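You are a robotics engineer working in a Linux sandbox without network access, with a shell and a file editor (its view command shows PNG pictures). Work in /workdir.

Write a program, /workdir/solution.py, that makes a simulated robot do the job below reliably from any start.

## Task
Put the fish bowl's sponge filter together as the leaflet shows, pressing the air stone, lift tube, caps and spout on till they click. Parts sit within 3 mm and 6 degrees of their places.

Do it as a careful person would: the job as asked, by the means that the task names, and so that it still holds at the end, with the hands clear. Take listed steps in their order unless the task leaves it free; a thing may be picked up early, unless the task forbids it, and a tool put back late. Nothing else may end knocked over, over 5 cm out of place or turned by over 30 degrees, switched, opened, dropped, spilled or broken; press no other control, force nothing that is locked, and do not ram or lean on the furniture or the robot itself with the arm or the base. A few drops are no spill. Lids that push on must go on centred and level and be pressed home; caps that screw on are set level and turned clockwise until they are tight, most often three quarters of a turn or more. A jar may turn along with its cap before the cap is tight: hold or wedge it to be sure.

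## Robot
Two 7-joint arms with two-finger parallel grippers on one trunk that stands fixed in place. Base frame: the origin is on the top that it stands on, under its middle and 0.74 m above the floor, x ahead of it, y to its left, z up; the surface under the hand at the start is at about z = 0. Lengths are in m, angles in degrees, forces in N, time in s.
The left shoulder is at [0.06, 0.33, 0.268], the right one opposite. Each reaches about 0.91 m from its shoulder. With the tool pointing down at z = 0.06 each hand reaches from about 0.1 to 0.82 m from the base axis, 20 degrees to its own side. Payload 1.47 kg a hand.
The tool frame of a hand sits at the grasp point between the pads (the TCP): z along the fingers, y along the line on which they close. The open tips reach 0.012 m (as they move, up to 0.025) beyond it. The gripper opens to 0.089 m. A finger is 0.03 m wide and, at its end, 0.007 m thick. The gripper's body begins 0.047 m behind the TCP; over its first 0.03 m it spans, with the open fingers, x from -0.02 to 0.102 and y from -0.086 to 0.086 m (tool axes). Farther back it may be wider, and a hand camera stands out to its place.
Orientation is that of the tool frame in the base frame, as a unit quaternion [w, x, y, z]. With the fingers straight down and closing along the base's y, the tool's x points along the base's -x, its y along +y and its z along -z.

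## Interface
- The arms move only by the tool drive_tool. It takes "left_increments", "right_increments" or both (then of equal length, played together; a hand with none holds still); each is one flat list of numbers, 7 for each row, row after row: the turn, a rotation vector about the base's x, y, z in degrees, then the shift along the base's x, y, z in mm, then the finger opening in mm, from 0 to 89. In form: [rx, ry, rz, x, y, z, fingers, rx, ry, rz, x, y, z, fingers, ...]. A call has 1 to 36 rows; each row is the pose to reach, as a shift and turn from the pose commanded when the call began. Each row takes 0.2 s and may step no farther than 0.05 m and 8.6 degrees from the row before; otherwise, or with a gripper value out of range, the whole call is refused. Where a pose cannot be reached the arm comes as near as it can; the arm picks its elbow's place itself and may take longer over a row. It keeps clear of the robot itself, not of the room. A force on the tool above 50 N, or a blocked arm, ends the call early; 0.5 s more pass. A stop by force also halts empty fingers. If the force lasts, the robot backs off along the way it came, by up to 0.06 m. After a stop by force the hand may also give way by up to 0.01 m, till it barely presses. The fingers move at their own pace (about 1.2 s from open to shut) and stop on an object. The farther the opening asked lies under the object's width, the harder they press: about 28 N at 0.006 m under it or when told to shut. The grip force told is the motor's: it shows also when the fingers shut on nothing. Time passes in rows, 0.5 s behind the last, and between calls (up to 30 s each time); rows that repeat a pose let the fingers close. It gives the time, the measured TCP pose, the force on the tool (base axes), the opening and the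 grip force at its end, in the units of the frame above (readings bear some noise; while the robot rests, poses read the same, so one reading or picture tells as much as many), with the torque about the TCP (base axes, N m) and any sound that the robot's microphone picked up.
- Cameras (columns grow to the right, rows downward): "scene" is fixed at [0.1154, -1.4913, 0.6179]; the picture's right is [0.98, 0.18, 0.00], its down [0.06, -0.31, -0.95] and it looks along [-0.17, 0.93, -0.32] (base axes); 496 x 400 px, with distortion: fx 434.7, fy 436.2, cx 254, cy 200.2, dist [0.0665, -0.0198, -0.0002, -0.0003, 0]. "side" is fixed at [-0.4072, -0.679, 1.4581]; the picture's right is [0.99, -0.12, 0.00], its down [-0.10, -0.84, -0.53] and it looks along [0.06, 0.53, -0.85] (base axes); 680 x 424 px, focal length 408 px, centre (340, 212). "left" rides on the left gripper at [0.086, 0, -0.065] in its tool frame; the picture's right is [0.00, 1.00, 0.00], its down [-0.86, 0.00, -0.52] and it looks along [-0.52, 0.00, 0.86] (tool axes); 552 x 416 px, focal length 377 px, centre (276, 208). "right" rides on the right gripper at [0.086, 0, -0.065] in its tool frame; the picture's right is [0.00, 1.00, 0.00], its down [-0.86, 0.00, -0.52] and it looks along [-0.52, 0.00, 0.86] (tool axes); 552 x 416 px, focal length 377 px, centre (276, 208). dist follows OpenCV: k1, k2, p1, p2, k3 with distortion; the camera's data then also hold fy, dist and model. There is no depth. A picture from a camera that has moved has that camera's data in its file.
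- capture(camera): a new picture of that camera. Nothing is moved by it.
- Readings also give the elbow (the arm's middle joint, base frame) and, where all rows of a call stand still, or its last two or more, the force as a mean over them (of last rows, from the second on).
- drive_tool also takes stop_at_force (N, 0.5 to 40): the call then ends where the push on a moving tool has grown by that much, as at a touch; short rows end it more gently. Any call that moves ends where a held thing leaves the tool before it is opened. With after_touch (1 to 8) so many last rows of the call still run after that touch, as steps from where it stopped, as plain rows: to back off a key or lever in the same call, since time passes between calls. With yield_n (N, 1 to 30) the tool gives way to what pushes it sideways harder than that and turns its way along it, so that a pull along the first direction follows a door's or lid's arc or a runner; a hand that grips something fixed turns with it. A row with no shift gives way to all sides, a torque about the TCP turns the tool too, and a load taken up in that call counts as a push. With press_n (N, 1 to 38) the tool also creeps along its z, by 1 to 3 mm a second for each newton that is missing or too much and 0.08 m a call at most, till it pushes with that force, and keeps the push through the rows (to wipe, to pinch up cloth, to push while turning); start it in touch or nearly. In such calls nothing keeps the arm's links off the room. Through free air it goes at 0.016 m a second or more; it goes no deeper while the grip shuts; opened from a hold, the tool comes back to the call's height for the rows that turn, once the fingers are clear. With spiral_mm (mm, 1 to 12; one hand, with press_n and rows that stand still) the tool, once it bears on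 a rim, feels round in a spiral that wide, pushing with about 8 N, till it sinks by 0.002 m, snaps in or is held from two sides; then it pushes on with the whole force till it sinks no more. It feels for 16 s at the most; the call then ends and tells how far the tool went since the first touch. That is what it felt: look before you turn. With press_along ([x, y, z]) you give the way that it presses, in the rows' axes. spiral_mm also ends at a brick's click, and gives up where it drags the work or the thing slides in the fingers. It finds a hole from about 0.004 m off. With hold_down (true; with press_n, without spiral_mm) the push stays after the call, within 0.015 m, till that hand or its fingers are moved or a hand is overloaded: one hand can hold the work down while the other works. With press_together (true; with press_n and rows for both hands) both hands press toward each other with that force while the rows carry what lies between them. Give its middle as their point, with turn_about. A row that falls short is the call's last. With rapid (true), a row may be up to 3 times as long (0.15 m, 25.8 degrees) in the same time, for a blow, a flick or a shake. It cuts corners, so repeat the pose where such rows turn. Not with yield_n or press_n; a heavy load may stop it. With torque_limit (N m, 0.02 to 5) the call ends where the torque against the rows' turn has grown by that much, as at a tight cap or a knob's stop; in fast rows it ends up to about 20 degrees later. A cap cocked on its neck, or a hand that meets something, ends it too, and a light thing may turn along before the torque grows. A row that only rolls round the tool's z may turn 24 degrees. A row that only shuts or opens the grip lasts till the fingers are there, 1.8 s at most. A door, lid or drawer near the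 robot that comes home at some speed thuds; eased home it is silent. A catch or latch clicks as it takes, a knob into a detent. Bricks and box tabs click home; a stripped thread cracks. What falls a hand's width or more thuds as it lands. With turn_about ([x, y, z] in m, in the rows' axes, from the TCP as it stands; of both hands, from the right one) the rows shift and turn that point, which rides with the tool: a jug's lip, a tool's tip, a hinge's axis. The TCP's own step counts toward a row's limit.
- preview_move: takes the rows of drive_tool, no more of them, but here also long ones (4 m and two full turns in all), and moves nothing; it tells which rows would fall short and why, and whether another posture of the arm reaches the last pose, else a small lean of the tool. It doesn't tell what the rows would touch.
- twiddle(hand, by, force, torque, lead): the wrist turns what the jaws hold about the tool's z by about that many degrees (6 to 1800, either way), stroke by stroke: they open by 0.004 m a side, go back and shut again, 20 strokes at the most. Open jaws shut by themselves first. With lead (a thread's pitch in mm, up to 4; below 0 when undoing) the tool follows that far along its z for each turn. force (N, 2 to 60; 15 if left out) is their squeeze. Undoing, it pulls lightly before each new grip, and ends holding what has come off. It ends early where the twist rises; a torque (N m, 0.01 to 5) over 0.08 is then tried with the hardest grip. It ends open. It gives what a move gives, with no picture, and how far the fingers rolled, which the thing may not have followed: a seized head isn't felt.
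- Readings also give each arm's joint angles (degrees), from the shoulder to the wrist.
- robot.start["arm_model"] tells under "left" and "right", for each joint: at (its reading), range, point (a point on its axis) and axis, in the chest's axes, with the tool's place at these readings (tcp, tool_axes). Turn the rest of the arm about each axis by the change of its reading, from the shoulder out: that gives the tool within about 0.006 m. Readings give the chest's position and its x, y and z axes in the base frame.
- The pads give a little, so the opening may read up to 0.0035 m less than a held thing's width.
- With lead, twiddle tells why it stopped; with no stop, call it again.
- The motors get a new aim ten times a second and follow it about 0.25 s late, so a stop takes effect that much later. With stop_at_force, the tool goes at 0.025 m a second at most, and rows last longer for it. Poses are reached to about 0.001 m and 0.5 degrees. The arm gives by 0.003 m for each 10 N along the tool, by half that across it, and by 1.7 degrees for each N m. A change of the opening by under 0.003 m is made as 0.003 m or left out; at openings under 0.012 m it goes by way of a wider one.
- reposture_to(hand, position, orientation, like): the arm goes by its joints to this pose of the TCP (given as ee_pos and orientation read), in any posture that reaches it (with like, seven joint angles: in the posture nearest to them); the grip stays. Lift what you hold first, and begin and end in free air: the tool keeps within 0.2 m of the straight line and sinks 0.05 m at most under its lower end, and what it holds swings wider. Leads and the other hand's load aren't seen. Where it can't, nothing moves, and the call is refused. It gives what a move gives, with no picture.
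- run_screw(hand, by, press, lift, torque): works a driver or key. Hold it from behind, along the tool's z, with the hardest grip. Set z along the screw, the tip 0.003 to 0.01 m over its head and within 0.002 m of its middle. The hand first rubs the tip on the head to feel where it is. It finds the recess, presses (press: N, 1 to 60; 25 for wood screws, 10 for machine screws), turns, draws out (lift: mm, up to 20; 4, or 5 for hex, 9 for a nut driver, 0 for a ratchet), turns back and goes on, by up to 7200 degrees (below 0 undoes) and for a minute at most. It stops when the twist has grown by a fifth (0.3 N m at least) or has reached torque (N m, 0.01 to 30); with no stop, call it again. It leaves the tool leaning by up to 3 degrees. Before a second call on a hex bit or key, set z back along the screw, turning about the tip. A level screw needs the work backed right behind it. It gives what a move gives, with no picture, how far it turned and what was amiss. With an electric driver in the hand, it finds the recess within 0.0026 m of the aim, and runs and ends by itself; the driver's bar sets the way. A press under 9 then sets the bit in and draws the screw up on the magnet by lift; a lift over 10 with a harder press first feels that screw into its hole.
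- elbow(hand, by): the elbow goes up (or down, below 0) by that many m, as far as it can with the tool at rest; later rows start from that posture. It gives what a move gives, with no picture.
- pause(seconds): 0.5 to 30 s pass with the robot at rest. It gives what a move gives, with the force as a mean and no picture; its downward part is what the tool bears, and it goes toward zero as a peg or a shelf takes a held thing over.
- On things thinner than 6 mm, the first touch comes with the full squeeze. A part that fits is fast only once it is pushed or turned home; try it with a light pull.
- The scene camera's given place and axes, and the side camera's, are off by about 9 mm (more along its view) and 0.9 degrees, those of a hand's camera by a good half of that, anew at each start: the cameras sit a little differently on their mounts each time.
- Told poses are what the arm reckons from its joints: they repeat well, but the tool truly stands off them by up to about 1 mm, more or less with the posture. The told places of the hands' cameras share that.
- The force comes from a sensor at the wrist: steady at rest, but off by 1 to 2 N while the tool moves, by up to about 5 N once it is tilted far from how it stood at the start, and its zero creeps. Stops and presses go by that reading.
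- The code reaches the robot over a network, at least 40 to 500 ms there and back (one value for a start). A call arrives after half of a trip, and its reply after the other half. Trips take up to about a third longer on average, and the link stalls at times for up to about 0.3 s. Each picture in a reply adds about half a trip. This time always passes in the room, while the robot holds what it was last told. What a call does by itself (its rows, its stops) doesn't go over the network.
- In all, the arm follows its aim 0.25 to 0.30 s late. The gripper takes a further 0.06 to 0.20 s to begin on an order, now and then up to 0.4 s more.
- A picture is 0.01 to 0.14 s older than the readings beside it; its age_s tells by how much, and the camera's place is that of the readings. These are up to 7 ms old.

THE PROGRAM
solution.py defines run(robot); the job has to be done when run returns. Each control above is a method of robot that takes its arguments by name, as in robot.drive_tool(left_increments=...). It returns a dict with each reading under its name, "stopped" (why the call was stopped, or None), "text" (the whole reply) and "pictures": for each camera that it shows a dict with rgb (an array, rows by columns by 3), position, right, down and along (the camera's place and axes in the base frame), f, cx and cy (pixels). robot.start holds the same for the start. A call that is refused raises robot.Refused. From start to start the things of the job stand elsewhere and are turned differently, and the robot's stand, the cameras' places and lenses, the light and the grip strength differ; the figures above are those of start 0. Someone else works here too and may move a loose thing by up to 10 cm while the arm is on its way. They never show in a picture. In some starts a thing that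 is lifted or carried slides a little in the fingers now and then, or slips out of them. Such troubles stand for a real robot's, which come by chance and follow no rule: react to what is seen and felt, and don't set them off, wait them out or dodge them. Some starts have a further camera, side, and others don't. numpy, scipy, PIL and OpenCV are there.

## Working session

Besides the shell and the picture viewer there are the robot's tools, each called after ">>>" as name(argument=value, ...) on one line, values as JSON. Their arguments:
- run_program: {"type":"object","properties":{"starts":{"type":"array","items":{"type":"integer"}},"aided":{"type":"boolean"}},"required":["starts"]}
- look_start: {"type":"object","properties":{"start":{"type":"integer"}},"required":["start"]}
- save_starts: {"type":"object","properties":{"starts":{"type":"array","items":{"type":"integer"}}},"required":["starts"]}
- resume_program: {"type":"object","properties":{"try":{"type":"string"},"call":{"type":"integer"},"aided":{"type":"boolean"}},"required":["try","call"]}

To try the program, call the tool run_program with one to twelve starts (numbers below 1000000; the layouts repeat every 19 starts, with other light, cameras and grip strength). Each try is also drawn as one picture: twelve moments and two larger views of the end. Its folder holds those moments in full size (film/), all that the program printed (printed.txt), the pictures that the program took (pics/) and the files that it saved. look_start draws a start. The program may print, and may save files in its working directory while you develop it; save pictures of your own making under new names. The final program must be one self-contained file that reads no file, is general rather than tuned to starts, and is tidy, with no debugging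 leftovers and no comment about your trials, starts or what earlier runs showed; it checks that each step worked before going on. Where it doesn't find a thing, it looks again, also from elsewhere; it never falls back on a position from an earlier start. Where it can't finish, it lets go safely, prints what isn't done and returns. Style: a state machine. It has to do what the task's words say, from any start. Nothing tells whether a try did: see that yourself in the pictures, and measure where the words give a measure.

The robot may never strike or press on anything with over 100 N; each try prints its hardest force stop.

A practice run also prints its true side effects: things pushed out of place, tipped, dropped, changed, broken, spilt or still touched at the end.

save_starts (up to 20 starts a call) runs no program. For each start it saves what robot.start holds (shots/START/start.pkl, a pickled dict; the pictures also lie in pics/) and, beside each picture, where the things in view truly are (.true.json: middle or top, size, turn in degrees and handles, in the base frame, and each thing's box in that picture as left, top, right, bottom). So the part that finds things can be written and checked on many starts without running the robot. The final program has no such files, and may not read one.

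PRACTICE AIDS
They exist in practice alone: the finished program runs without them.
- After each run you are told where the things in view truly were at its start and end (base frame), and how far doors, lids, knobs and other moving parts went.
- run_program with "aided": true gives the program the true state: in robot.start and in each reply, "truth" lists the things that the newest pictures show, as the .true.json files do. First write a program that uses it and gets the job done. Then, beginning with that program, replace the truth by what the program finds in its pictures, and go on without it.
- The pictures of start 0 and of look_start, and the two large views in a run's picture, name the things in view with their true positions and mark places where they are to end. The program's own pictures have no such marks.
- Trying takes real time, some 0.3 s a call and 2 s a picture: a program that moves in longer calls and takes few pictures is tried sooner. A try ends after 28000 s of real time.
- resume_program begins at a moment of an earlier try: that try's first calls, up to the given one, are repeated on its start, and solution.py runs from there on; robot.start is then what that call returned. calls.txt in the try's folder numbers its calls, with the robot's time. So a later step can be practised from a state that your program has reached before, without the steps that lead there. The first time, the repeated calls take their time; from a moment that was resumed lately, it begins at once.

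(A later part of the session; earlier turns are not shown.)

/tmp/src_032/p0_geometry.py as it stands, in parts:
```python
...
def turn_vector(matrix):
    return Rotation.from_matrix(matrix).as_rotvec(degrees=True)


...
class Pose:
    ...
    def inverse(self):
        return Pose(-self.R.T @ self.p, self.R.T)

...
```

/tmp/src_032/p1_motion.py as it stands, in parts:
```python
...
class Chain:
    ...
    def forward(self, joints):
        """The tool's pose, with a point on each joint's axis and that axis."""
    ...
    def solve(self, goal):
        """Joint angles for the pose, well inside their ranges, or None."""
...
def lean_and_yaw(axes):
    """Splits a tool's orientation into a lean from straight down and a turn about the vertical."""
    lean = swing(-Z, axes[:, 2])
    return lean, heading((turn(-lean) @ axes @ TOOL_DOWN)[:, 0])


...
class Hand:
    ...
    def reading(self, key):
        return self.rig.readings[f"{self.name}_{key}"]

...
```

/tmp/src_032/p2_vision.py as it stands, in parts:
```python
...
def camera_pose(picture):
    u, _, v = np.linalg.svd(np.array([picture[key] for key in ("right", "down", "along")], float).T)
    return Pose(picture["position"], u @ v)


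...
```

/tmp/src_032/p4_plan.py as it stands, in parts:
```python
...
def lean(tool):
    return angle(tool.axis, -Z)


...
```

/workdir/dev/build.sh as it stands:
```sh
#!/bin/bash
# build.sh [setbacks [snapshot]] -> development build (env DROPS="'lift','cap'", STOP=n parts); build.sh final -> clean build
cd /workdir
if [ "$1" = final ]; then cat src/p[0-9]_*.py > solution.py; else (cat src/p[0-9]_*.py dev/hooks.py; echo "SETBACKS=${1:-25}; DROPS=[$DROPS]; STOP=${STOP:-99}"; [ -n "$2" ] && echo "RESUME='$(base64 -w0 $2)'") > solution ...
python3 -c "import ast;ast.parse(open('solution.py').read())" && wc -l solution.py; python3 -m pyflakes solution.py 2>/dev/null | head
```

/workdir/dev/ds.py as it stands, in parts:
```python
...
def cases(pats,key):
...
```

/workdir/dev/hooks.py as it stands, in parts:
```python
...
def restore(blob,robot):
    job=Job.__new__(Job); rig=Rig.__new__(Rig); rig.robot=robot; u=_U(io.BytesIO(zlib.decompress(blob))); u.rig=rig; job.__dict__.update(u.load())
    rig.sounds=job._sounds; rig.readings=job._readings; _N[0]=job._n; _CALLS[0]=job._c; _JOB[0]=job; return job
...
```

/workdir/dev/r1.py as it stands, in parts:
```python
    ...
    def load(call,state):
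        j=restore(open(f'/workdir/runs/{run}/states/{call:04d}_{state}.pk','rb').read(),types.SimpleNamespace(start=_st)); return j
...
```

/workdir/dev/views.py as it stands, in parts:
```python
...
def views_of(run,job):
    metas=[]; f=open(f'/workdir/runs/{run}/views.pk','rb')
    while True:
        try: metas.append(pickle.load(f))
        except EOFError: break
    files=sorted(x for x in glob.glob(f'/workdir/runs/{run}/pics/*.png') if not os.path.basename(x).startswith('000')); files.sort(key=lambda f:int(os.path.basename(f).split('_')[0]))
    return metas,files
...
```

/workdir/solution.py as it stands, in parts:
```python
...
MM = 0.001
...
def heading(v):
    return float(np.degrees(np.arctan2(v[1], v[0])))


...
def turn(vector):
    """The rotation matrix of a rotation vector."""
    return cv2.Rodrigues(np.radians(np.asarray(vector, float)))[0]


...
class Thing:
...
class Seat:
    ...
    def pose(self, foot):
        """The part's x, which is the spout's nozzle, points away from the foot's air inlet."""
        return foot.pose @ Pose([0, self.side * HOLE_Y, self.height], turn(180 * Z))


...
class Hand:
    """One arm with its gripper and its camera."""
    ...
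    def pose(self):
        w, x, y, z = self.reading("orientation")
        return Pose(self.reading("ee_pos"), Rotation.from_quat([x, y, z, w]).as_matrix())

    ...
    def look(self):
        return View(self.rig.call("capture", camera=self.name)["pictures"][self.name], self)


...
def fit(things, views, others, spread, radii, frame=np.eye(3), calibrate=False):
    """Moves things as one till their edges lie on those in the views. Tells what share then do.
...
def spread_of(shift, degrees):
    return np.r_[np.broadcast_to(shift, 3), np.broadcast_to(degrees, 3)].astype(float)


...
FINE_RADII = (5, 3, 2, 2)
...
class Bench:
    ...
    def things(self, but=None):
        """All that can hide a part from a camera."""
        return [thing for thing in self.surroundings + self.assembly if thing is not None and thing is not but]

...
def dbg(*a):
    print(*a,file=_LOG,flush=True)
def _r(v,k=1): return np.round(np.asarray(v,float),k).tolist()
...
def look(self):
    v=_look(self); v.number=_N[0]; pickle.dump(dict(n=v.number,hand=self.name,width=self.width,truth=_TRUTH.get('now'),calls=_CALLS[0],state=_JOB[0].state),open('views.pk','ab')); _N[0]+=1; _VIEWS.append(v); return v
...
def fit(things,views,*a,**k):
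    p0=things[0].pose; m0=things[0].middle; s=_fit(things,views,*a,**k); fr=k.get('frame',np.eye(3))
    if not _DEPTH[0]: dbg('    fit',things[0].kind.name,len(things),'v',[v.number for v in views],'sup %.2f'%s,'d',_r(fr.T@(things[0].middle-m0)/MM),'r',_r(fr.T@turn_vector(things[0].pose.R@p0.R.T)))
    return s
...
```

View /tmp/m.png

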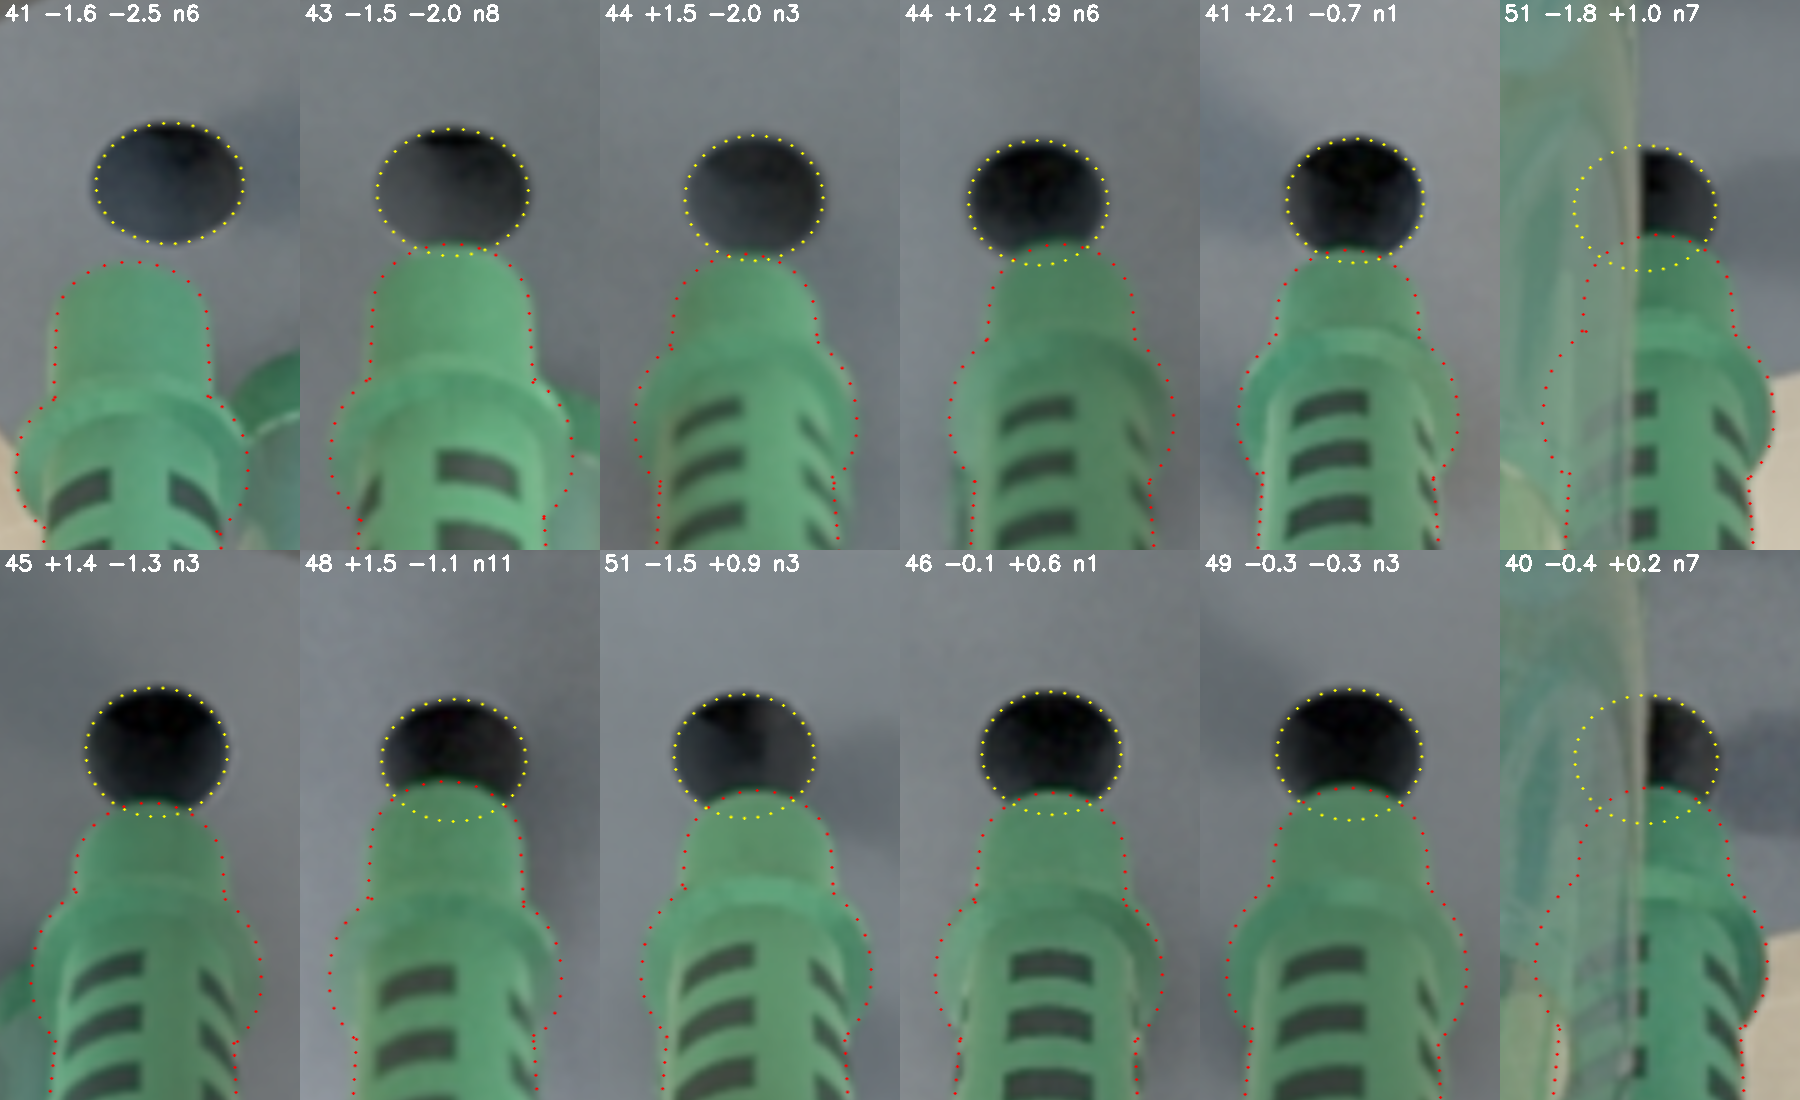

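```bash
cd /workdir; grep -n "^ALIGN.*strainer" runs/032_start44/log.txt runs/032_start41/log.txt; cat > /tmp/exp.py <<'E'

_sink=Hand.sink
def probe(tag):
    job=_JOB[0]; h=job.hand; _DEPTH[0]+=1
    v=h.look(); held=v.carried[0]; p0=held.pose.p; fr=turn(heading(v.tool.R[:,0])*Z)
    s1=fit([held],[v],job.bench.things(),spread_of([.003,.0005,.0003],[1,1,.5]),FINE_RADII,frame=v.tool.R)
    A=[Thing(t.kind,t.pose) for t in job.bench.assembly]; s2=fit(A,[v],job.bench.surroundings,spread_of([.003,.003,.0001],[0,0,1]),FINE_RADII); _DEPTH[0]-=1
    hole=job.seat.pose(A[0]).p
    dbg('  PROBE',tag,'kin',_r((h.pose@h.load.pose.p-job.target.p)@fr/MM),'slip',_r((held.pose.p-p0)@fr/MM),'foot',_r((hole-job.target.p)@fr/MM),'vis',_r((held.pose.p-hole)@fr/MM),'%.2f %.2f'%(s1,s2),'cam',_r((v.tool.p-h.pose.p)/MM),'J',_r(h.joints))
def sink(self,*a):
    probe('up  '); r=_sink(self,*a); probe('down'); return r
Hand.sink=sink
E
c=$(grep -m1 "^ALIGN.*strainer" runs/032_start44/log.txt | sed 's/.*call \([0-9]*\).*/\1/'); STOP=3 dev/build.sh 1 runs/032_start44/states/$(printf %04d $c)_align.pk; cat /tmp/exp.py >> solution.py; echo $c
```

```text
runs/032_start44/log.txt:159:ALIGN  [t 314 call 182 pic 29 right] strainer tube
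runs/032_start44/log.txt:224:ALIGN  [t 395 call 238 pic 32 right] strainer tube
runs/032_start44/log.txt:290:ALIGN  [t 478 call 295 pic 35 right] strainer tube
runs/032_start44/log.txt:331:ALIGN  [t 541 call 331 pic 40 right] strainer tube
runs/032_start41/log.txt:236:ALIGN  [t 360 call 200 pic 32 left] strainer tube
runs/032_start41/log.txt:298:ALIGN  [t 437 call 252 pic 35 left] strainer tube
runs/032_start41/log.txt:363:ALIGN  [t 519 call 309 pic 38 left] strainer tube
runs/032_start41/log.txt:423:ALIGN  [t 596 call 357 pic 43 left] strainer tube
runs/032_start41/log.txt:492:ALIGN  [t 684 call 418 pic 46 left] strainer tube
2553 solution.py
182
```

>>> resume_program(try="032_start44", call=182, aided=true)

```text
start 44: the program ran to its end; ended at 443 s after 110 calls; force stops 0; side effects: none; picture: runs/034_start44/film.png
truly, at the start (base frame, m): strainer tube middle [0.415, 0.13, 0.055], turned -90.0 degrees; coarse filter sponge middle [0.382, 0.283, 0.025], turned 142.0 degrees; fine filter sponge middle [0.484, -0.246, 0.02], turned -44.0 degrees; strainer tube middle [0.355, 0.13, 0.055], turned -90.0 degrees; coarse filter sponge middle [0.272, 0.223, 0.025], turned 162.0 degrees; fine filter sponge middle [0.23, 0.121, 0.02], turned -151.0 degrees; air stone middle [0.257, -0.252, 0.005], turned 91.0 degrees; lift tube middle [0.415, -0.08, 0.058], turned -90.0 degrees; filter spout middle [0.302, 0.001, 0.023], turned -165.0 degrees; strainer cap middle [0.462, 0.163, 0.016], turned 40.0 degrees; filter foot middle [0.386, 0.025, 0.028], turned -90.0 degrees; beige work board middle [0.36, 0.025, 0.014], turned -90.0 degrees; filter leaflet middle [0.604, 0.048, 0.133], turned -87.0 degrees; candle cup middle [0.36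, 0.345, 0.026], turned -90.0 degrees; candle cup middle [0.44, 0.345, 0.026], turned -90.0 degrees; candle cup middle [0.28, 0.345, 0.026], turned -90.0 degrees
truly, at the end (base frame, m): strainer tube middle [0.414, 0.129, 0.055], turned -90.0 degrees; coarse filter sponge middle [0.382, 0.283, 0.025], turned 142.0 degrees; fine filter sponge middle [0.482, -0.245, 0.02], turned -42.0 degrees; strainer tube middle [0.379, 0.058, 0.061], turned -180.0 degrees; coarse filter sponge middle [0.272, 0.223, 0.025], turned 161.0 degrees; fine filter sponge middle [0.229, 0.121, 0.02], turned -151.0 degrees; lift tube middle [0.379, 0.024, 0.082], turned 1.0 degrees; filter spout middle [0.301, 0.001, 0.023], turned -166.0 degrees; strainer cap middle [0.461, 0.162, 0.016], turned 40.0 degrees; filter foot middle [0.385, 0.024, 0.028], turned -90.0 degrees; beige work board middle [0.359, 0.025, 0.014], turned -90.0 degrees; filter leaflet middle [0.604, 0.048, 0.133], turned -87.0 degrees; candle cup middle [0.36, 0.345, 0.026], turned -90.0 degrees; candle cup middle [0.44, 0.345, 0.026], turned -90.0 degrees; candle cup middle [0.28, 0.345, 0.026], turned -90.0 degrees; crystal ball middle [0.28, 0.83, 0.028], turned -90.0 degrees
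thread: the strainer tube does not go on
strainer tube fitted
```

```bash
cd /workdir; grep "PROBE\|stop_at.*tip\|^[A-Z]" runs/034_start44/log.txt | sed 's/, /,/g; s/.*stop_at_force.*F \(\[[^]]*\]\).*tip \(\[[^]]*\]\).*/     F \1 \2/; s/cam \[[^]]*\]//' | head -50 | cut -c1-170
```

```text
ALIGN  [t 314 call 182 pic 29 right] strainer tube
THREAD  [t 319 call 185 pic 30 right] strainer tube
     F [0.1,0.3,0.3] [376.5,57.3,36.4]
  PROBE up   kin [0.1,-0.4,21.0] slip [0.1,-0.0,0.0] foot [-0.1,-0.2,0.0] vis [-2.9,0.8,21.0] 0.77 0.89  J [3.7,19.9,50.0,118.6,-20.5,49.8,-9.3]
     F [0.1,-0.3,1.9] [377.1,56.6,32.5]
  PROBE down kin [0.5,-0.4,18.2] slip [-0.2,0.2,0.0] foot [0.0,-0.2,-0.0] vis [-2.8,0.8,18.2] 0.79 0.89  J [4.0,20.4,49.7,118.6,-20.9,49.6,-9.0]
  PROBE up   kin [-0.1,0.6,20.1] slip [-0.2,0.2,0.0] foot [-0.1,0.0,0.0] vis [-3.3,2.0,20.1] 0.81 0.90  J [3.8,19.9,49.9,118.8,-20.5,49.7,-9.2]
     F [0.0,-0.3,1.7] [376.6,56.6,32.6]
  PROBE down kin [0.3,0.1,18.3] slip [-0.4,0.3,0.0] foot [0.0,-0.1,-0.0] vis [-3.3,1.9,18.2] 0.82 0.89  J [4.0,20.2,49.7,118.8,-20.8,49.5,-9.0]
  PROBE up   kin [-0.2,0.2,21.1] slip [-0.5,0.2,0.0] foot [-0.2,-0.3,-0.0] vis [-3.4,1.6,21.1] 0.81 0.89  J [3.8,19.8,49.9,118.7,-20.4,49.8,-9.3]
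     F [0.0,-0.2,1.4] [376.6,56.3,32.6]
  PROBE down kin [0.0,0.0,18.3] slip [-0.5,0.3,0.0] foot [0.2,0.1,0.0] vis [-3.3,1.7,18.4] 0.81 0.88  J [4.1,20.2,49.6,118.8,-20.7,49.5,-9.1]
  PROBE up   kin [-0.9,-0.3,21.2] slip [-0.6,0.2,0.0] foot [-0.1,-0.1,-0.0] vis [-4.5,1.2,21.2] 0.82 0.90  J [3.7,19.6,49.8,118.8,-20.2,49.7,-9.5]
     F [0.1,-0.4,2.0] [377.1,55.6,32.4]
  PROBE down kin [-0.5,-0.6,18.1] slip [-0.8,0.4,0.0] foot [0.3,-0.1,-0.0] vis [-4.3,1.1,18.1] 0.80 0.89  J [4.1,20.1,49.5,118.8,-20.6,49.5,-9.2]
  PROBE up   kin [-1.0,0.4,21.2] slip [-0.8,0.3,0.0] foot [0.0,-0.0,-0.0] vis [-4.9,2.1,21.2] 0.85 0.87  J [3.8,19.5,49.8,119.0,-20.1,49.7,-9.5]
     F [0.0,-0.3,1.2] [376.1,55.1,32.4]
  PROBE down kin [-1.3,0.2,18.1] slip [-1.0,0.4,0.0] foot [0.0,-0.1,-0.0] vis [-5.1,2.1,18.1] 0.84 0.88  J [4.1,19.9,49.5,119.0,-20.5,49.4,-9.3]
  PROBE up   kin [0.0,0.9,20.1] slip [-1.0,0.3,0.0] foot [0.2,-0.0,-0.0] vis [-4.1,2.5,20.1] 0.85 0.90  J [4.1,19.8,49.6,118.8,-20.3,49.6,-9.3]
     F [0.2,-0.3,2.2] [376.1,56.7,32.1]
  PROBE down kin [0.3,0.6,17.8] slip [-1.3,0.5,0.0] foot [0.1,-0.2,-0.0] vis [-4.2,2.5,17.8] 0.82 0.88  J [4.4,20.1,49.4,118.8,-20.6,49.4,-9.1]
  PROBE up   kin [0.9,0.5,21.7] slip [-1.3,0.4,0.0] foot [-0.2,-0.1,0.0] vis [-3.1,2.2,21.6] 0.81 0.89  J [4.3,19.9,49.5,118.4,-20.2,49.9,-9.3]
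     F [0.3,-0.1,1.4] [376.9,57.6,32.2]
  PROBE down kin [1.4,0.1,17.9] slip [-1.4,0.4,0.0] foot [0.1,0.2,-0.0] vis [-2.9,1.9,18.0] 0.79 0.88  J [4.6,20.4,49.1,118.5,-20.7,49.5,-9.0]
  PROBE up   kin [-0.6,0.7,20.8] slip [-1.5,0.4,0.0] foot [0.3,-0.1,-0.0] vis [-5.1,2.4,20.7] 0.75 0.88  J [4.1,19.6,49.5,118.9,-20.0,49.6,-9.5]
     F [0.0,-0.4,1.9] [375.4,55.8,32.2]
  PROBE down kin [-0.8,1.1,17.9] slip [-1.6,0.4,0.0] foot [0.2,-0.4,-0.0] vis [-5.2,2.9,17.8] 0.77 0.89  J [4.4,19.9,49.2,119.0,-20.4,49.3,-9.2]
  PROBE up   kin [0.6,-1.0,21.8] slip [-1.7,0.4,-0.0] foot [0.1,-0.3,-0.0] vis [-4.1,0.8,21.5] 0.75 0.90  J [4.3,19.8,49.3,118.4,-20.1,49.9,-9.6]
     F [-0.1,0.0,1.7] [378.0,56.7,32.0]
  PROBE down kin [0.8,-1.2,17.7] slip [-1.8,0.5,0.0] foot [0.2,-0.2,-0.0] vis [-3.9,0.7,17.7] 0.70 0.89  J [4.7,20.3,48.9,118.5,-20.6,49.5,-9.3]
  PROBE up   kin [-1.7,-1.5,21.5] slip [-1.9,0.4,-0.0] foot [-0.1,-0.1,0.0] vis [-6.8,0.3,21.5] 0.77 0.88  J [4.0,19.3,49.4,118.9,-19.8,49.7,-10.0]
     F [0.0,-0.1,1.2] [377.2,54.7,32.1]
  PROBE down kin [-1.4,-1.0,17.8] slip [-2.0,0.4,0.0] foot [0.0,-0.0,-0.0] vis [-6.3,0.9,17.8] 0.76 0.89  J [4.4,19.9,49.0,119.0,-20.3,49.3,-9.6]
  PROBE up   kin [0.1,1.2,21.3] slip [-2.1,0.3,0.0] foot [0.2,0.1,0.0] vis [-4.6,3.1,21.2] 0.79 0.90  J [4.6,19.6,49.2,118.7,-19.9,49.7,-9.5]
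     F [0.0,-0.2,1.0] [375.3,57.0,31.9]
  PROBE down kin [0.4,1.5,17.6] slip [-2.1,0.3,-0.0] foot [0.1,-0.1,0.0] vis [-4.5,3.1,17.9] 0.73 0.90  J [4.9,20.0,48.9,118.8,-20.3,49.3,-9.2]
  PROBE up   kin [-0.2,-1.5,21.0] slip [-2.1,0.3,0.0] foot [-0.1,-0.2,-0.0] vis [-5.4,0.1,20.9] 0.76 0.89  J [4.4,19.6,49.0,118.6,-19.9,49.7,-9.8]
     F [-0.1,-0.2,1.7] [378.0,56.1,31.9]
  PROBE down kin [0.2,-1.4,17.6] slip [-2.3,0.4,0.0] foot [0.3,-0.1,-0.0] vis [-5.2,0.4,17.5] 0.65 0.89  J [4.8,20.1,48.7,118.6,-20.4,49.4,-9.5]
RECOVER  [t 406 call 261 pic 54 right] strainer tube
ALIGN  [t 406 call 263 pic 56 right] strainer tube
THREAD  [t 410 call 266 pic 57 right] strainer tube
     F [0.2,-0.1,0.3] [377.3,55.4,36.7]
  PROBE up   kin [1.6,1.3,21.2] slip [0.2,0.0,0.1] foot [0.1,-0.1,-0.0] vis [-0.6,3.2,21.3] 0.78 0.89  J [4.0,19.3,49.5,119.3,-19.2,48.5,-24.6]
     F [0.1,-0.5,1.9] [376.0,59.0,32.1]
  PROBE down kin [2.5,0.9,17.6] slip [-0.2,0.2,0.1] foot [-0.0,-0.1,-0.0] vis [-0.0,2.8,17.6] 0.72 0.87  J [4.5,20.0,49.0,119.1,-19.8,48.1,-24.2]
  PROBE up   kin [1.5,0.6,20.3] slip [0.1,0.2,0.1] foot [-0.2,-0.2,-0.0] vis [-0.7,2.6,20.4] 0.73 0.88  J [4.2,19.5,49.3,119.2,-19.3,48.4,-24.6]
     F [0.0,-0.3,1.9] [376.3,57.2,31.9]
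  PROBE down kin [0.7,0.6,17.4] slip [-0.1,0.2,0.1] foot [0.1,-0.3,-0.0] vis [-1.8,2.5,17.3] 0.69 0.88  J [4.3,19.7,49.0,119.4,-19.6,48.0,-24.5]
  PROBE up   kin [2.3,-1.6,21.0] slip [-0.1,0.1,0.1] foot [-0.1,-0.0,-0.0] vis [-0.3,0.3,21.1] 0.75 0.91  J [4.4,19.8,49.1,118.7,-19.4,48.6,-24.7]
```

```bash
cd /workdir; grep "PROBE" runs/034_start44/log.txt | head -4 | cut -c1-200; cat > /tmp/a.py <<'E'
exec(open('/workdir/dev/ds.py').read())
for run,call,job,v,tips in cases(['032'],'strainer'):
    h=job.hand; d=h.pose.inverse()@v.tool; fr=turn(heading(v.tool.R[:,0])*Z)
    print(run,call,h.name,'dp',_r(d.p/MM),'dr',_r(turn_vector(d.R),2),'tip',_r((v.tool@h.load.pose.p-h.pose@h.load.pose.p)@fr/MM),'went on at',_r((tips[-1]-job.target.p)@fr/MM),h.reading('orientation'))
E
dev/build.sh; python3 /tmp/a.py; f=$(ls runs/034_start44/pics/*right.json | sed -n 5p); cat $f
```

```text
  PROBE up   kin [0.1, -0.4, 21.0] slip [0.1, -0.0, 0.0] foot [-0.1, -0.2, 0.0] vis [-2.9, 0.8, 21.0] 0.77 0.89 cam [-1.8, -2.5, -0.0] J [3.7, 19.9, 50.0, 118.6, -20.5, 49.8, -9.3]
  PROBE down kin [0.5, -0.4, 18.2] slip [-0.2, 0.2, 0.0] foot [0.0, -0.2, -0.0] vis [-2.8, 0.8, 18.2] 0.79 0.89 cam [-1.5, -2.3, -0.0] J [4.0, 20.4, 49.7, 118.6, -20.9, 49.6, -9.0]
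  PROBE up   kin [-0.1, 0.6, 20.1] slip [-0.2, 0.2, 0.0] foot [-0.1, 0.0, 0.0] vis [-3.3, 2.0, 20.1] 0.81 0.90 cam [-2.1, -2.3, -0.1] J [3.8, 19.9, 49.9, 118.8, -20.5, 49.7, -9.2]
  PROBE down kin [0.3, 0.1, 18.3] slip [-0.4, 0.3, 0.0] foot [0.0, -0.1, -0.0] vis [-3.3, 1.9, 18.2] 0.82 0.89 cam [-2.2, -2.2, -0.1] J [4.0, 20.2, 49.7, 118.8, -20.8, 49.5, -9.0]
2552 solution.py
032_start40 208 right dp [1.5, 0.3, -0.2] dr [0.1, -0.15, 0.09] tip [1.3, -0.2, 0.2] went on at [-0.5, 0.2, 12.2] [-0.002, 0.703, 0.711, 0.002]
032_start40 273 right dp [2.0, 0.1, -0.1] dr [0.06, -0.16, 0.14] tip [1.8, 0.0, 0.1] went on at [-0.4, 0.2, 12.1] [0.001, 0.791, 0.612, 0.0]
032_start41 312 left dp [-0.0, -2.8, 0.1] dr [0.17, 0.2, -0.06] tip [0.3, 3.1, -0.1] went on at [-1.6, -2.5, 13.0] [0.064, 0.851, 0.507, -0.118]
032_start41 421 left dp [-2.1, -1.1, -0.2] dr [0.08, 0.04, -0.11] tip [-2.1, 1.2, 0.1] went on at [2.1, -0.7, 12.0] [0.01, 0.715, -0.699, 0.019]
032_start42 158 right dp [-1.4, 0.7, -0.3] dr [-0.12, -0.01, -0.06] tip [-1.4, -0.8, 0.3] went on at [1.5, 0.5, 11.5] [-0.001, 0.706, 0.708, -0.003]
032_start42 187 right dp [-1.4, 0.4, 0.2] dr [0.06, -0.08, 0.02] tip [-1.5, -0.3, -0.3] went on at [0.7, 0.3, 12.6] [-0.001, 0.611, 0.792, 0.001]
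032_start43 238 left dp [0.8, -2.0, -0.1] dr [-0.03, 0.1, 0.01] tip [0.9, 2.0, -0.1] went on at [-1.5, -2.0, 12.7] [0.059, 0.788, 0.606, -0.085]
032_start43 296 left dp [-1.4, -1.1, 0.0] dr [0.02, 0.01, 0.06] tip [-1.4, 1.1, 0.0] went on at [1.6, -0.5, 12.4] [-0.001, 0.709, -0.705, 0.0]
032_start44 298 right dp [-2.2, -1.3, 0.2] dr [0.03, -0.13, 0.07] tip [-2.3, 1.4, -0.3] went on at [1.5, -2.0, 11.7] [-0.011, 0.711, 0.703, 0.016]
032_start44 335 right dp [-1.5, 2.2, 0.2] dr [-0.13, 0.03, -0.07] tip [-1.5, -2.4, -0.2] went on at [1.2, 1.9, 12.6] [0.002, -0.706, 0.708, 0.001]
032_start45 217 right dp [0.4, -1.9, -0.1] dr [0.12, 0.1, 0.02] tip [0.5, 2.1, 0.1] went on at [-0.0, -1.1, 12.3] [-0.001, 0.707, 0.708, 0.0]
032_start45 315 right dp [-2.0, -1.0, -0.2] dr [0.09, -0.06, 0.04] tip [-2.1, 1.1, 0.2] went on at [1.4, -1.3, 11.3] [-0.006, 0.798, -0.603, -0.003]
032_start46 185 left dp [-1.7, 0.6, -0.0] dr [0.04, -0.03, -0.01] tip [-1.7, -0.6, 0.0] went on at [0.7, 0.4, 12.5] [0.001, 0.708, 0.706, -0.001]
032_start46 222 left dp [0.4, 1.2, -0.2] dr [0.07, -0.15, -0.1] tip [0.1, -1.1, 0.2] went on at [-0.1, 0.6, 12.2] [-0.001, 0.708, -0.706, 0.0]
032_start47 194 right dp [-1.6, -0.0, -0.5] dr [-0.03, 0.04, 0.1] tip [-1.6, -0.0, 0.5] went on at [1.7, 0.1, 12.6] [-0.001, 0.703, 0.711, -0.001]
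032_start47 236 right dp [-1.8, 0.2, -0.6] dr [0.06, 0.07, -0.01] tip [-1.7, -0.1, 0.6] went on at [0.9, 0.1, 12.6] [0.001, 0.791, 0.612, -0.002]
032_start48 222 left dp [-0.8, -1.6, 0.1] dr [-0.04, 0.07, 0.0] tip [-0.7, 1.6, 0.1] went on at [1.5, -1.1, 11.9] [0.061, 0.706, 0.703, -0.062]
032_start48 297 left dp [-1.8, 0.8, -0.0] dr [0.1, 0.02, -0.01] tip [-1.8, -0.7, 0.0] went on at [1.4, 1.0, 12.4] [-0.001, -0.705, 0.709, -0.001]
032_start49 201 left dp [0.4, -0.9, -0.7] dr [-0.02, 0.1, -0.04] tip [0.7, 0.9, 0.6] went on at [-0.5, -0.8, 12.8] [0.064, 0.703, 0.706, -0.062]
032_start49 230 left dp [-1.6, -0.2, -0.5] dr [0.02, 0.21, -0.01] tip [-1.3, 0.2, 0.5] went on at [-0.3, -0.3, 12.5] [0.002, 0.712, -0.702, 0.001]
032_start50 358 right dp [2.0, -0.6, -0.2] dr [0.07, -0.13, 0.02] tip [1.8, 0.7, 0.2] went on at [-1.0, -0.6, 11.8] [0.001, 0.723, -0.691, 0.001]
032_start51 244 right dp [1.7, 1.4, -0.5] dr [-0.18, 0.03, -0.01] tip [1.7, -1.7, 0.4] went on at [-1.5, 0.9, 12.6] [-0.001, 0.703, 0.711, -0.004]
032_start51 281 right dp [2.0, 1.3, -0.2] dr [-0.18, -0.04, 0.03] tip [1.9, -1.5, 0.2] went on at [-1.8, 1.0, 12.2] [-0.001, 0.791, 0.612, 0.001]
{"position": [0.3965, 0.1402, 0.1823], "right": [0.9647, -0.2633, 0.0063], "down": [-0.2285, -0.8246, 0.5175], "along": [-0.1311, -0.5007, -0.8557], "f": 377.2, "cx": 276.0, "cy": 208.0, "age_s": 0.043}
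```

```bash
cd /workdir; head -c 600 runs/032_start44/calls.txt; cat > /tmp/a.py <<'E'
exec(open('/workdir/dev/ds.py').read())
for run in ['032_start44','032_start41','032_start51']:
    metas,files=views_of(run,None); bycall={m['calls']:m for m in metas}; D={'left':[],'right':[]}
    for f in sorted(glob.glob(f'/workdir/runs/{run}/states/*.pk')):
        c=int(os.path.basename(f)[:4])
        if c in bycall:
            job=restore(open(f,'rb').read(),types.SimpleNamespace(start=_st)); m=bycall.pop(c); h=[h for h in job.hands if h.name==m['hand']][0]
            cam=camera_pose(json.load(open(files[m['n']][:-4]+'.json'))); D[h.name].append((c,h.pose,cam,h.told_mount,job.rig.readings['chest position'],h.chain.forward(h.joints)[0] if 0 else None))
    for n,d in D.items():
        if len(d)<4: continue
        A=np.vstack([np.c_[np.eye(3),p.R] for c,p,cam,*_ in d]); y=np.concatenate([cam.p-p@np.array([.086,0,-.065]) for c,p,cam,*_ in d])/MM
        x=np.linalg.solve(A.T@A+1e-3*np.eye(6),A.T@y); r=(y-A@x).reshape(-1,3)
        print(run,n,len(d),'told mount',_r(d[0][3].p/MM),'base off',_r(x[:3]),'tool off',_r(x[3:]),'resid',_r(r.std(0),2))
        if run.endswith('44'):
            for (c,p,cam,_,ch,_2),yy in list(zip(d,y.reshape(-1,3)))[::2]: print('   ',c,_r(p.p,2),'yaw %.0f lean %.0f'%(lean_and_yaw(p.R)[1],lean(p)),'cam-tool (base)',_r(yy),'chest',ch)
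E
python3 /tmp/a.py
```

```text
1 0.2 s preview_move
2 5.1 s drive_tool
3 8.9 s drive_tool
4 9.1 s preview_move
5 14.1 s drive_tool
6 16.2 s drive_tool
7 16.4 s capture
8 16.7 s preview_move
9 18.9 s drive_tool
10 20.6 s reposture_to
11 20.8 s preview_move
12 23.1 s drive_tool
13 23.3 s capture
14 23.6 s preview_move
15 26.0 s drive_tool
16 26.1 s capture
17 28.4 s preview_move
18 31.4 s drive_tool
19 31.6 s capture
20 32.0 s preview_move
21 35.3 s drive_tool
22 35.5 s capture
23 36.0 s preview_move
24 39.5 s drive_tool
25 39.7 s capture
26 40.1 s preview_move
27 45.1 s drive_tool
28 48.8 s drive_tool
29 49.0 s capture
30 49032_start44 right 44 told mount [88.0, -0.4, -64.3] base off [-1.9, -0.2, -0.7] tool off [0.3, 0.0, 0.3] resid [0.2, 0.18, 0.19]
    16 [0.28, 0.19, 0.35] yaw 177 lean 33 cam-tool (base) [-1.5, -0.4, -0.9] chest [-0.0001, 0.0001, 0.2679]
    93 [0.36, 0.03, 0.11] yaw -15 lean 40 cam-tool (base) [-1.7, -0.2, -1.2] chest [-0.0001, 0.0001, 0.2679]
    112 [0.38, 0.02, 0.18] yaw 179 lean 0 cam-tool (base) [-1.6, -0.0, -1.0] chest [-0.0001, 0.0001, 0.2679]
    166 [0.38, 0.02, 0.2] yaw 0 lean 1 cam-tool (base) [-2.0, -0.0, -0.8] chest [-0.0001, 0.0001, 0.2679]
    185 [0.38, 0.06, 0.14] yaw -105 lean 0 cam-tool (base) [-1.8, -0.2, -0.8] chest [-0.0001, 0.0001, 0.2679]
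    241 [0.38, 0.06, 0.14] yaw -90 lean 1 cam-tool (base) [-1.8, 0.1, -1.1] chest [-0.0001, 0.0001, 0.2679]
    298 [0.38, 0.06, 0.14] yaw -91 lean 2 cam-tool (base) [-1.6, 0.0, -1.1] chest [-0.0001, 0.0001, 0.2679]
    320 [0.42, 0.12, 0.18] yaw 140 lean 2 cam-tool (base) [-1.7, -0.7, -0.9] chest [-0.0001, 0.0001, 0.2679]
    364 [0.38, -0.01, 0.16] yaw 90 lean 0 cam-tool (base) [-2.2, -0.4, -1.0] chest [-0.0001, 0.0001, 0.2679]
    373 [0.27, 0.22, 0.09] yaw -0 lean 10 cam-tool (base) [-1.9, -0.1, -1.4] chest [-0.0001, 0.0001, 0.2679]
    391 [0.32, 0.18, 0.12] yaw -60 lean 1 cam-tool (base) [-2.2, -0.1, -0.9] chest [-0.0001, 0.0001, 0.2679]
    440 [0.38, 0.06, 0.15] yaw -76 lean 8 cam-tool (base) [-2.2, 0.1, -1.6] chest [-0.0001, 0.0001, 0.2679]
    473 [0.41, 0.06, 0.14] yaw -170 lean 15 cam-tool (base) [-2.0, 0.2, -0.9] chest [-0.0001, 0.0001, 0.2679]
    494 [0.38, -0.01, 0.2] yaw -76 lean 10 cam-tool (base) [-1.9, 0.4, -0.8] chest [-0.0001, 0.0001, 0.2679]
    508 [0.24, 0.12, 0.12] yaw 160 lean 2 cam-tool (base) [-1.4, -0.3, -1.0] chest [-0.0001, 0.0001, 0.2679]
    550 [0.38, 0.06, 0.15] yaw -91 lean 10 cam-tool (base) [-1.5, 0.1, -1.0] chest [-0.0001, 0.0001, 0.2679]
    572 [0.38, -0.01, 0.2] yaw -90 lean 10 cam-tool (base) [-1.8, 0.0, -0.7] chest [-0.0001, 0.0001, 0.2679]
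    590 [0.47, 0.15, 0.11] yaw 130 lean 1 cam-tool (base) [-1.9, -0.6, -0.9] chest [-0.0001, 0.0001, 0.2679]
    627 [0.38, 0.06, 0.16] yaw -105 lean 1 cam-tool (base) [-1.7, -0.1, -1.1] chest [-0.0001, 0.0001, 0.2679]
    648 [0.38, -0.02, 0.17] yaw -75 lean 30 cam-tool (base) [-1.9, 0.3, -0.5] chest [-0.0001, 0.0001, 0.2679]
    713 [0.31, -0.0, 0.12] yaw -170 lean 1 cam-tool (base) [-1.8, -0.0, -0.8] chest [-0.0001, 0.0001, 0.2679]
    735 [0.37, 0.02, 0.16] yaw 89 lean 5 cam-tool (base) [-1.9, -0.5, -0.8] chest [-0.0001, 0.0001, 0.2679]
032_start41 left 42 told mount [87.1, 1.6, -64.7] base off [-0.7, 1.3, 0.2] tool off [0.3, -0.0, 0.5] resid [0.13, 0.14, 0.17]
032_start41 right 18 told mount [85.7, 1.7, -63.9] base off [0.0, 1.9, -0.6] tool off [0.3, 0.0, 0.4] resid [0.19, 0.12, 0.22]
032_start51 left 13 told mount [84.3, 0.5, -63.2] base off [0.7, 0.7, -0.1] tool off [-0.7, 0.1, 1.7] resid [0.2, 0.21, 0.17]
032_start51 right 33 told mount [84.9, -0.1, -64.2] base off [1.2, 0.3, -0.5] tool off [0.3, -0.1, 0.3] resid [0.23, 0.16, 0.21]
```

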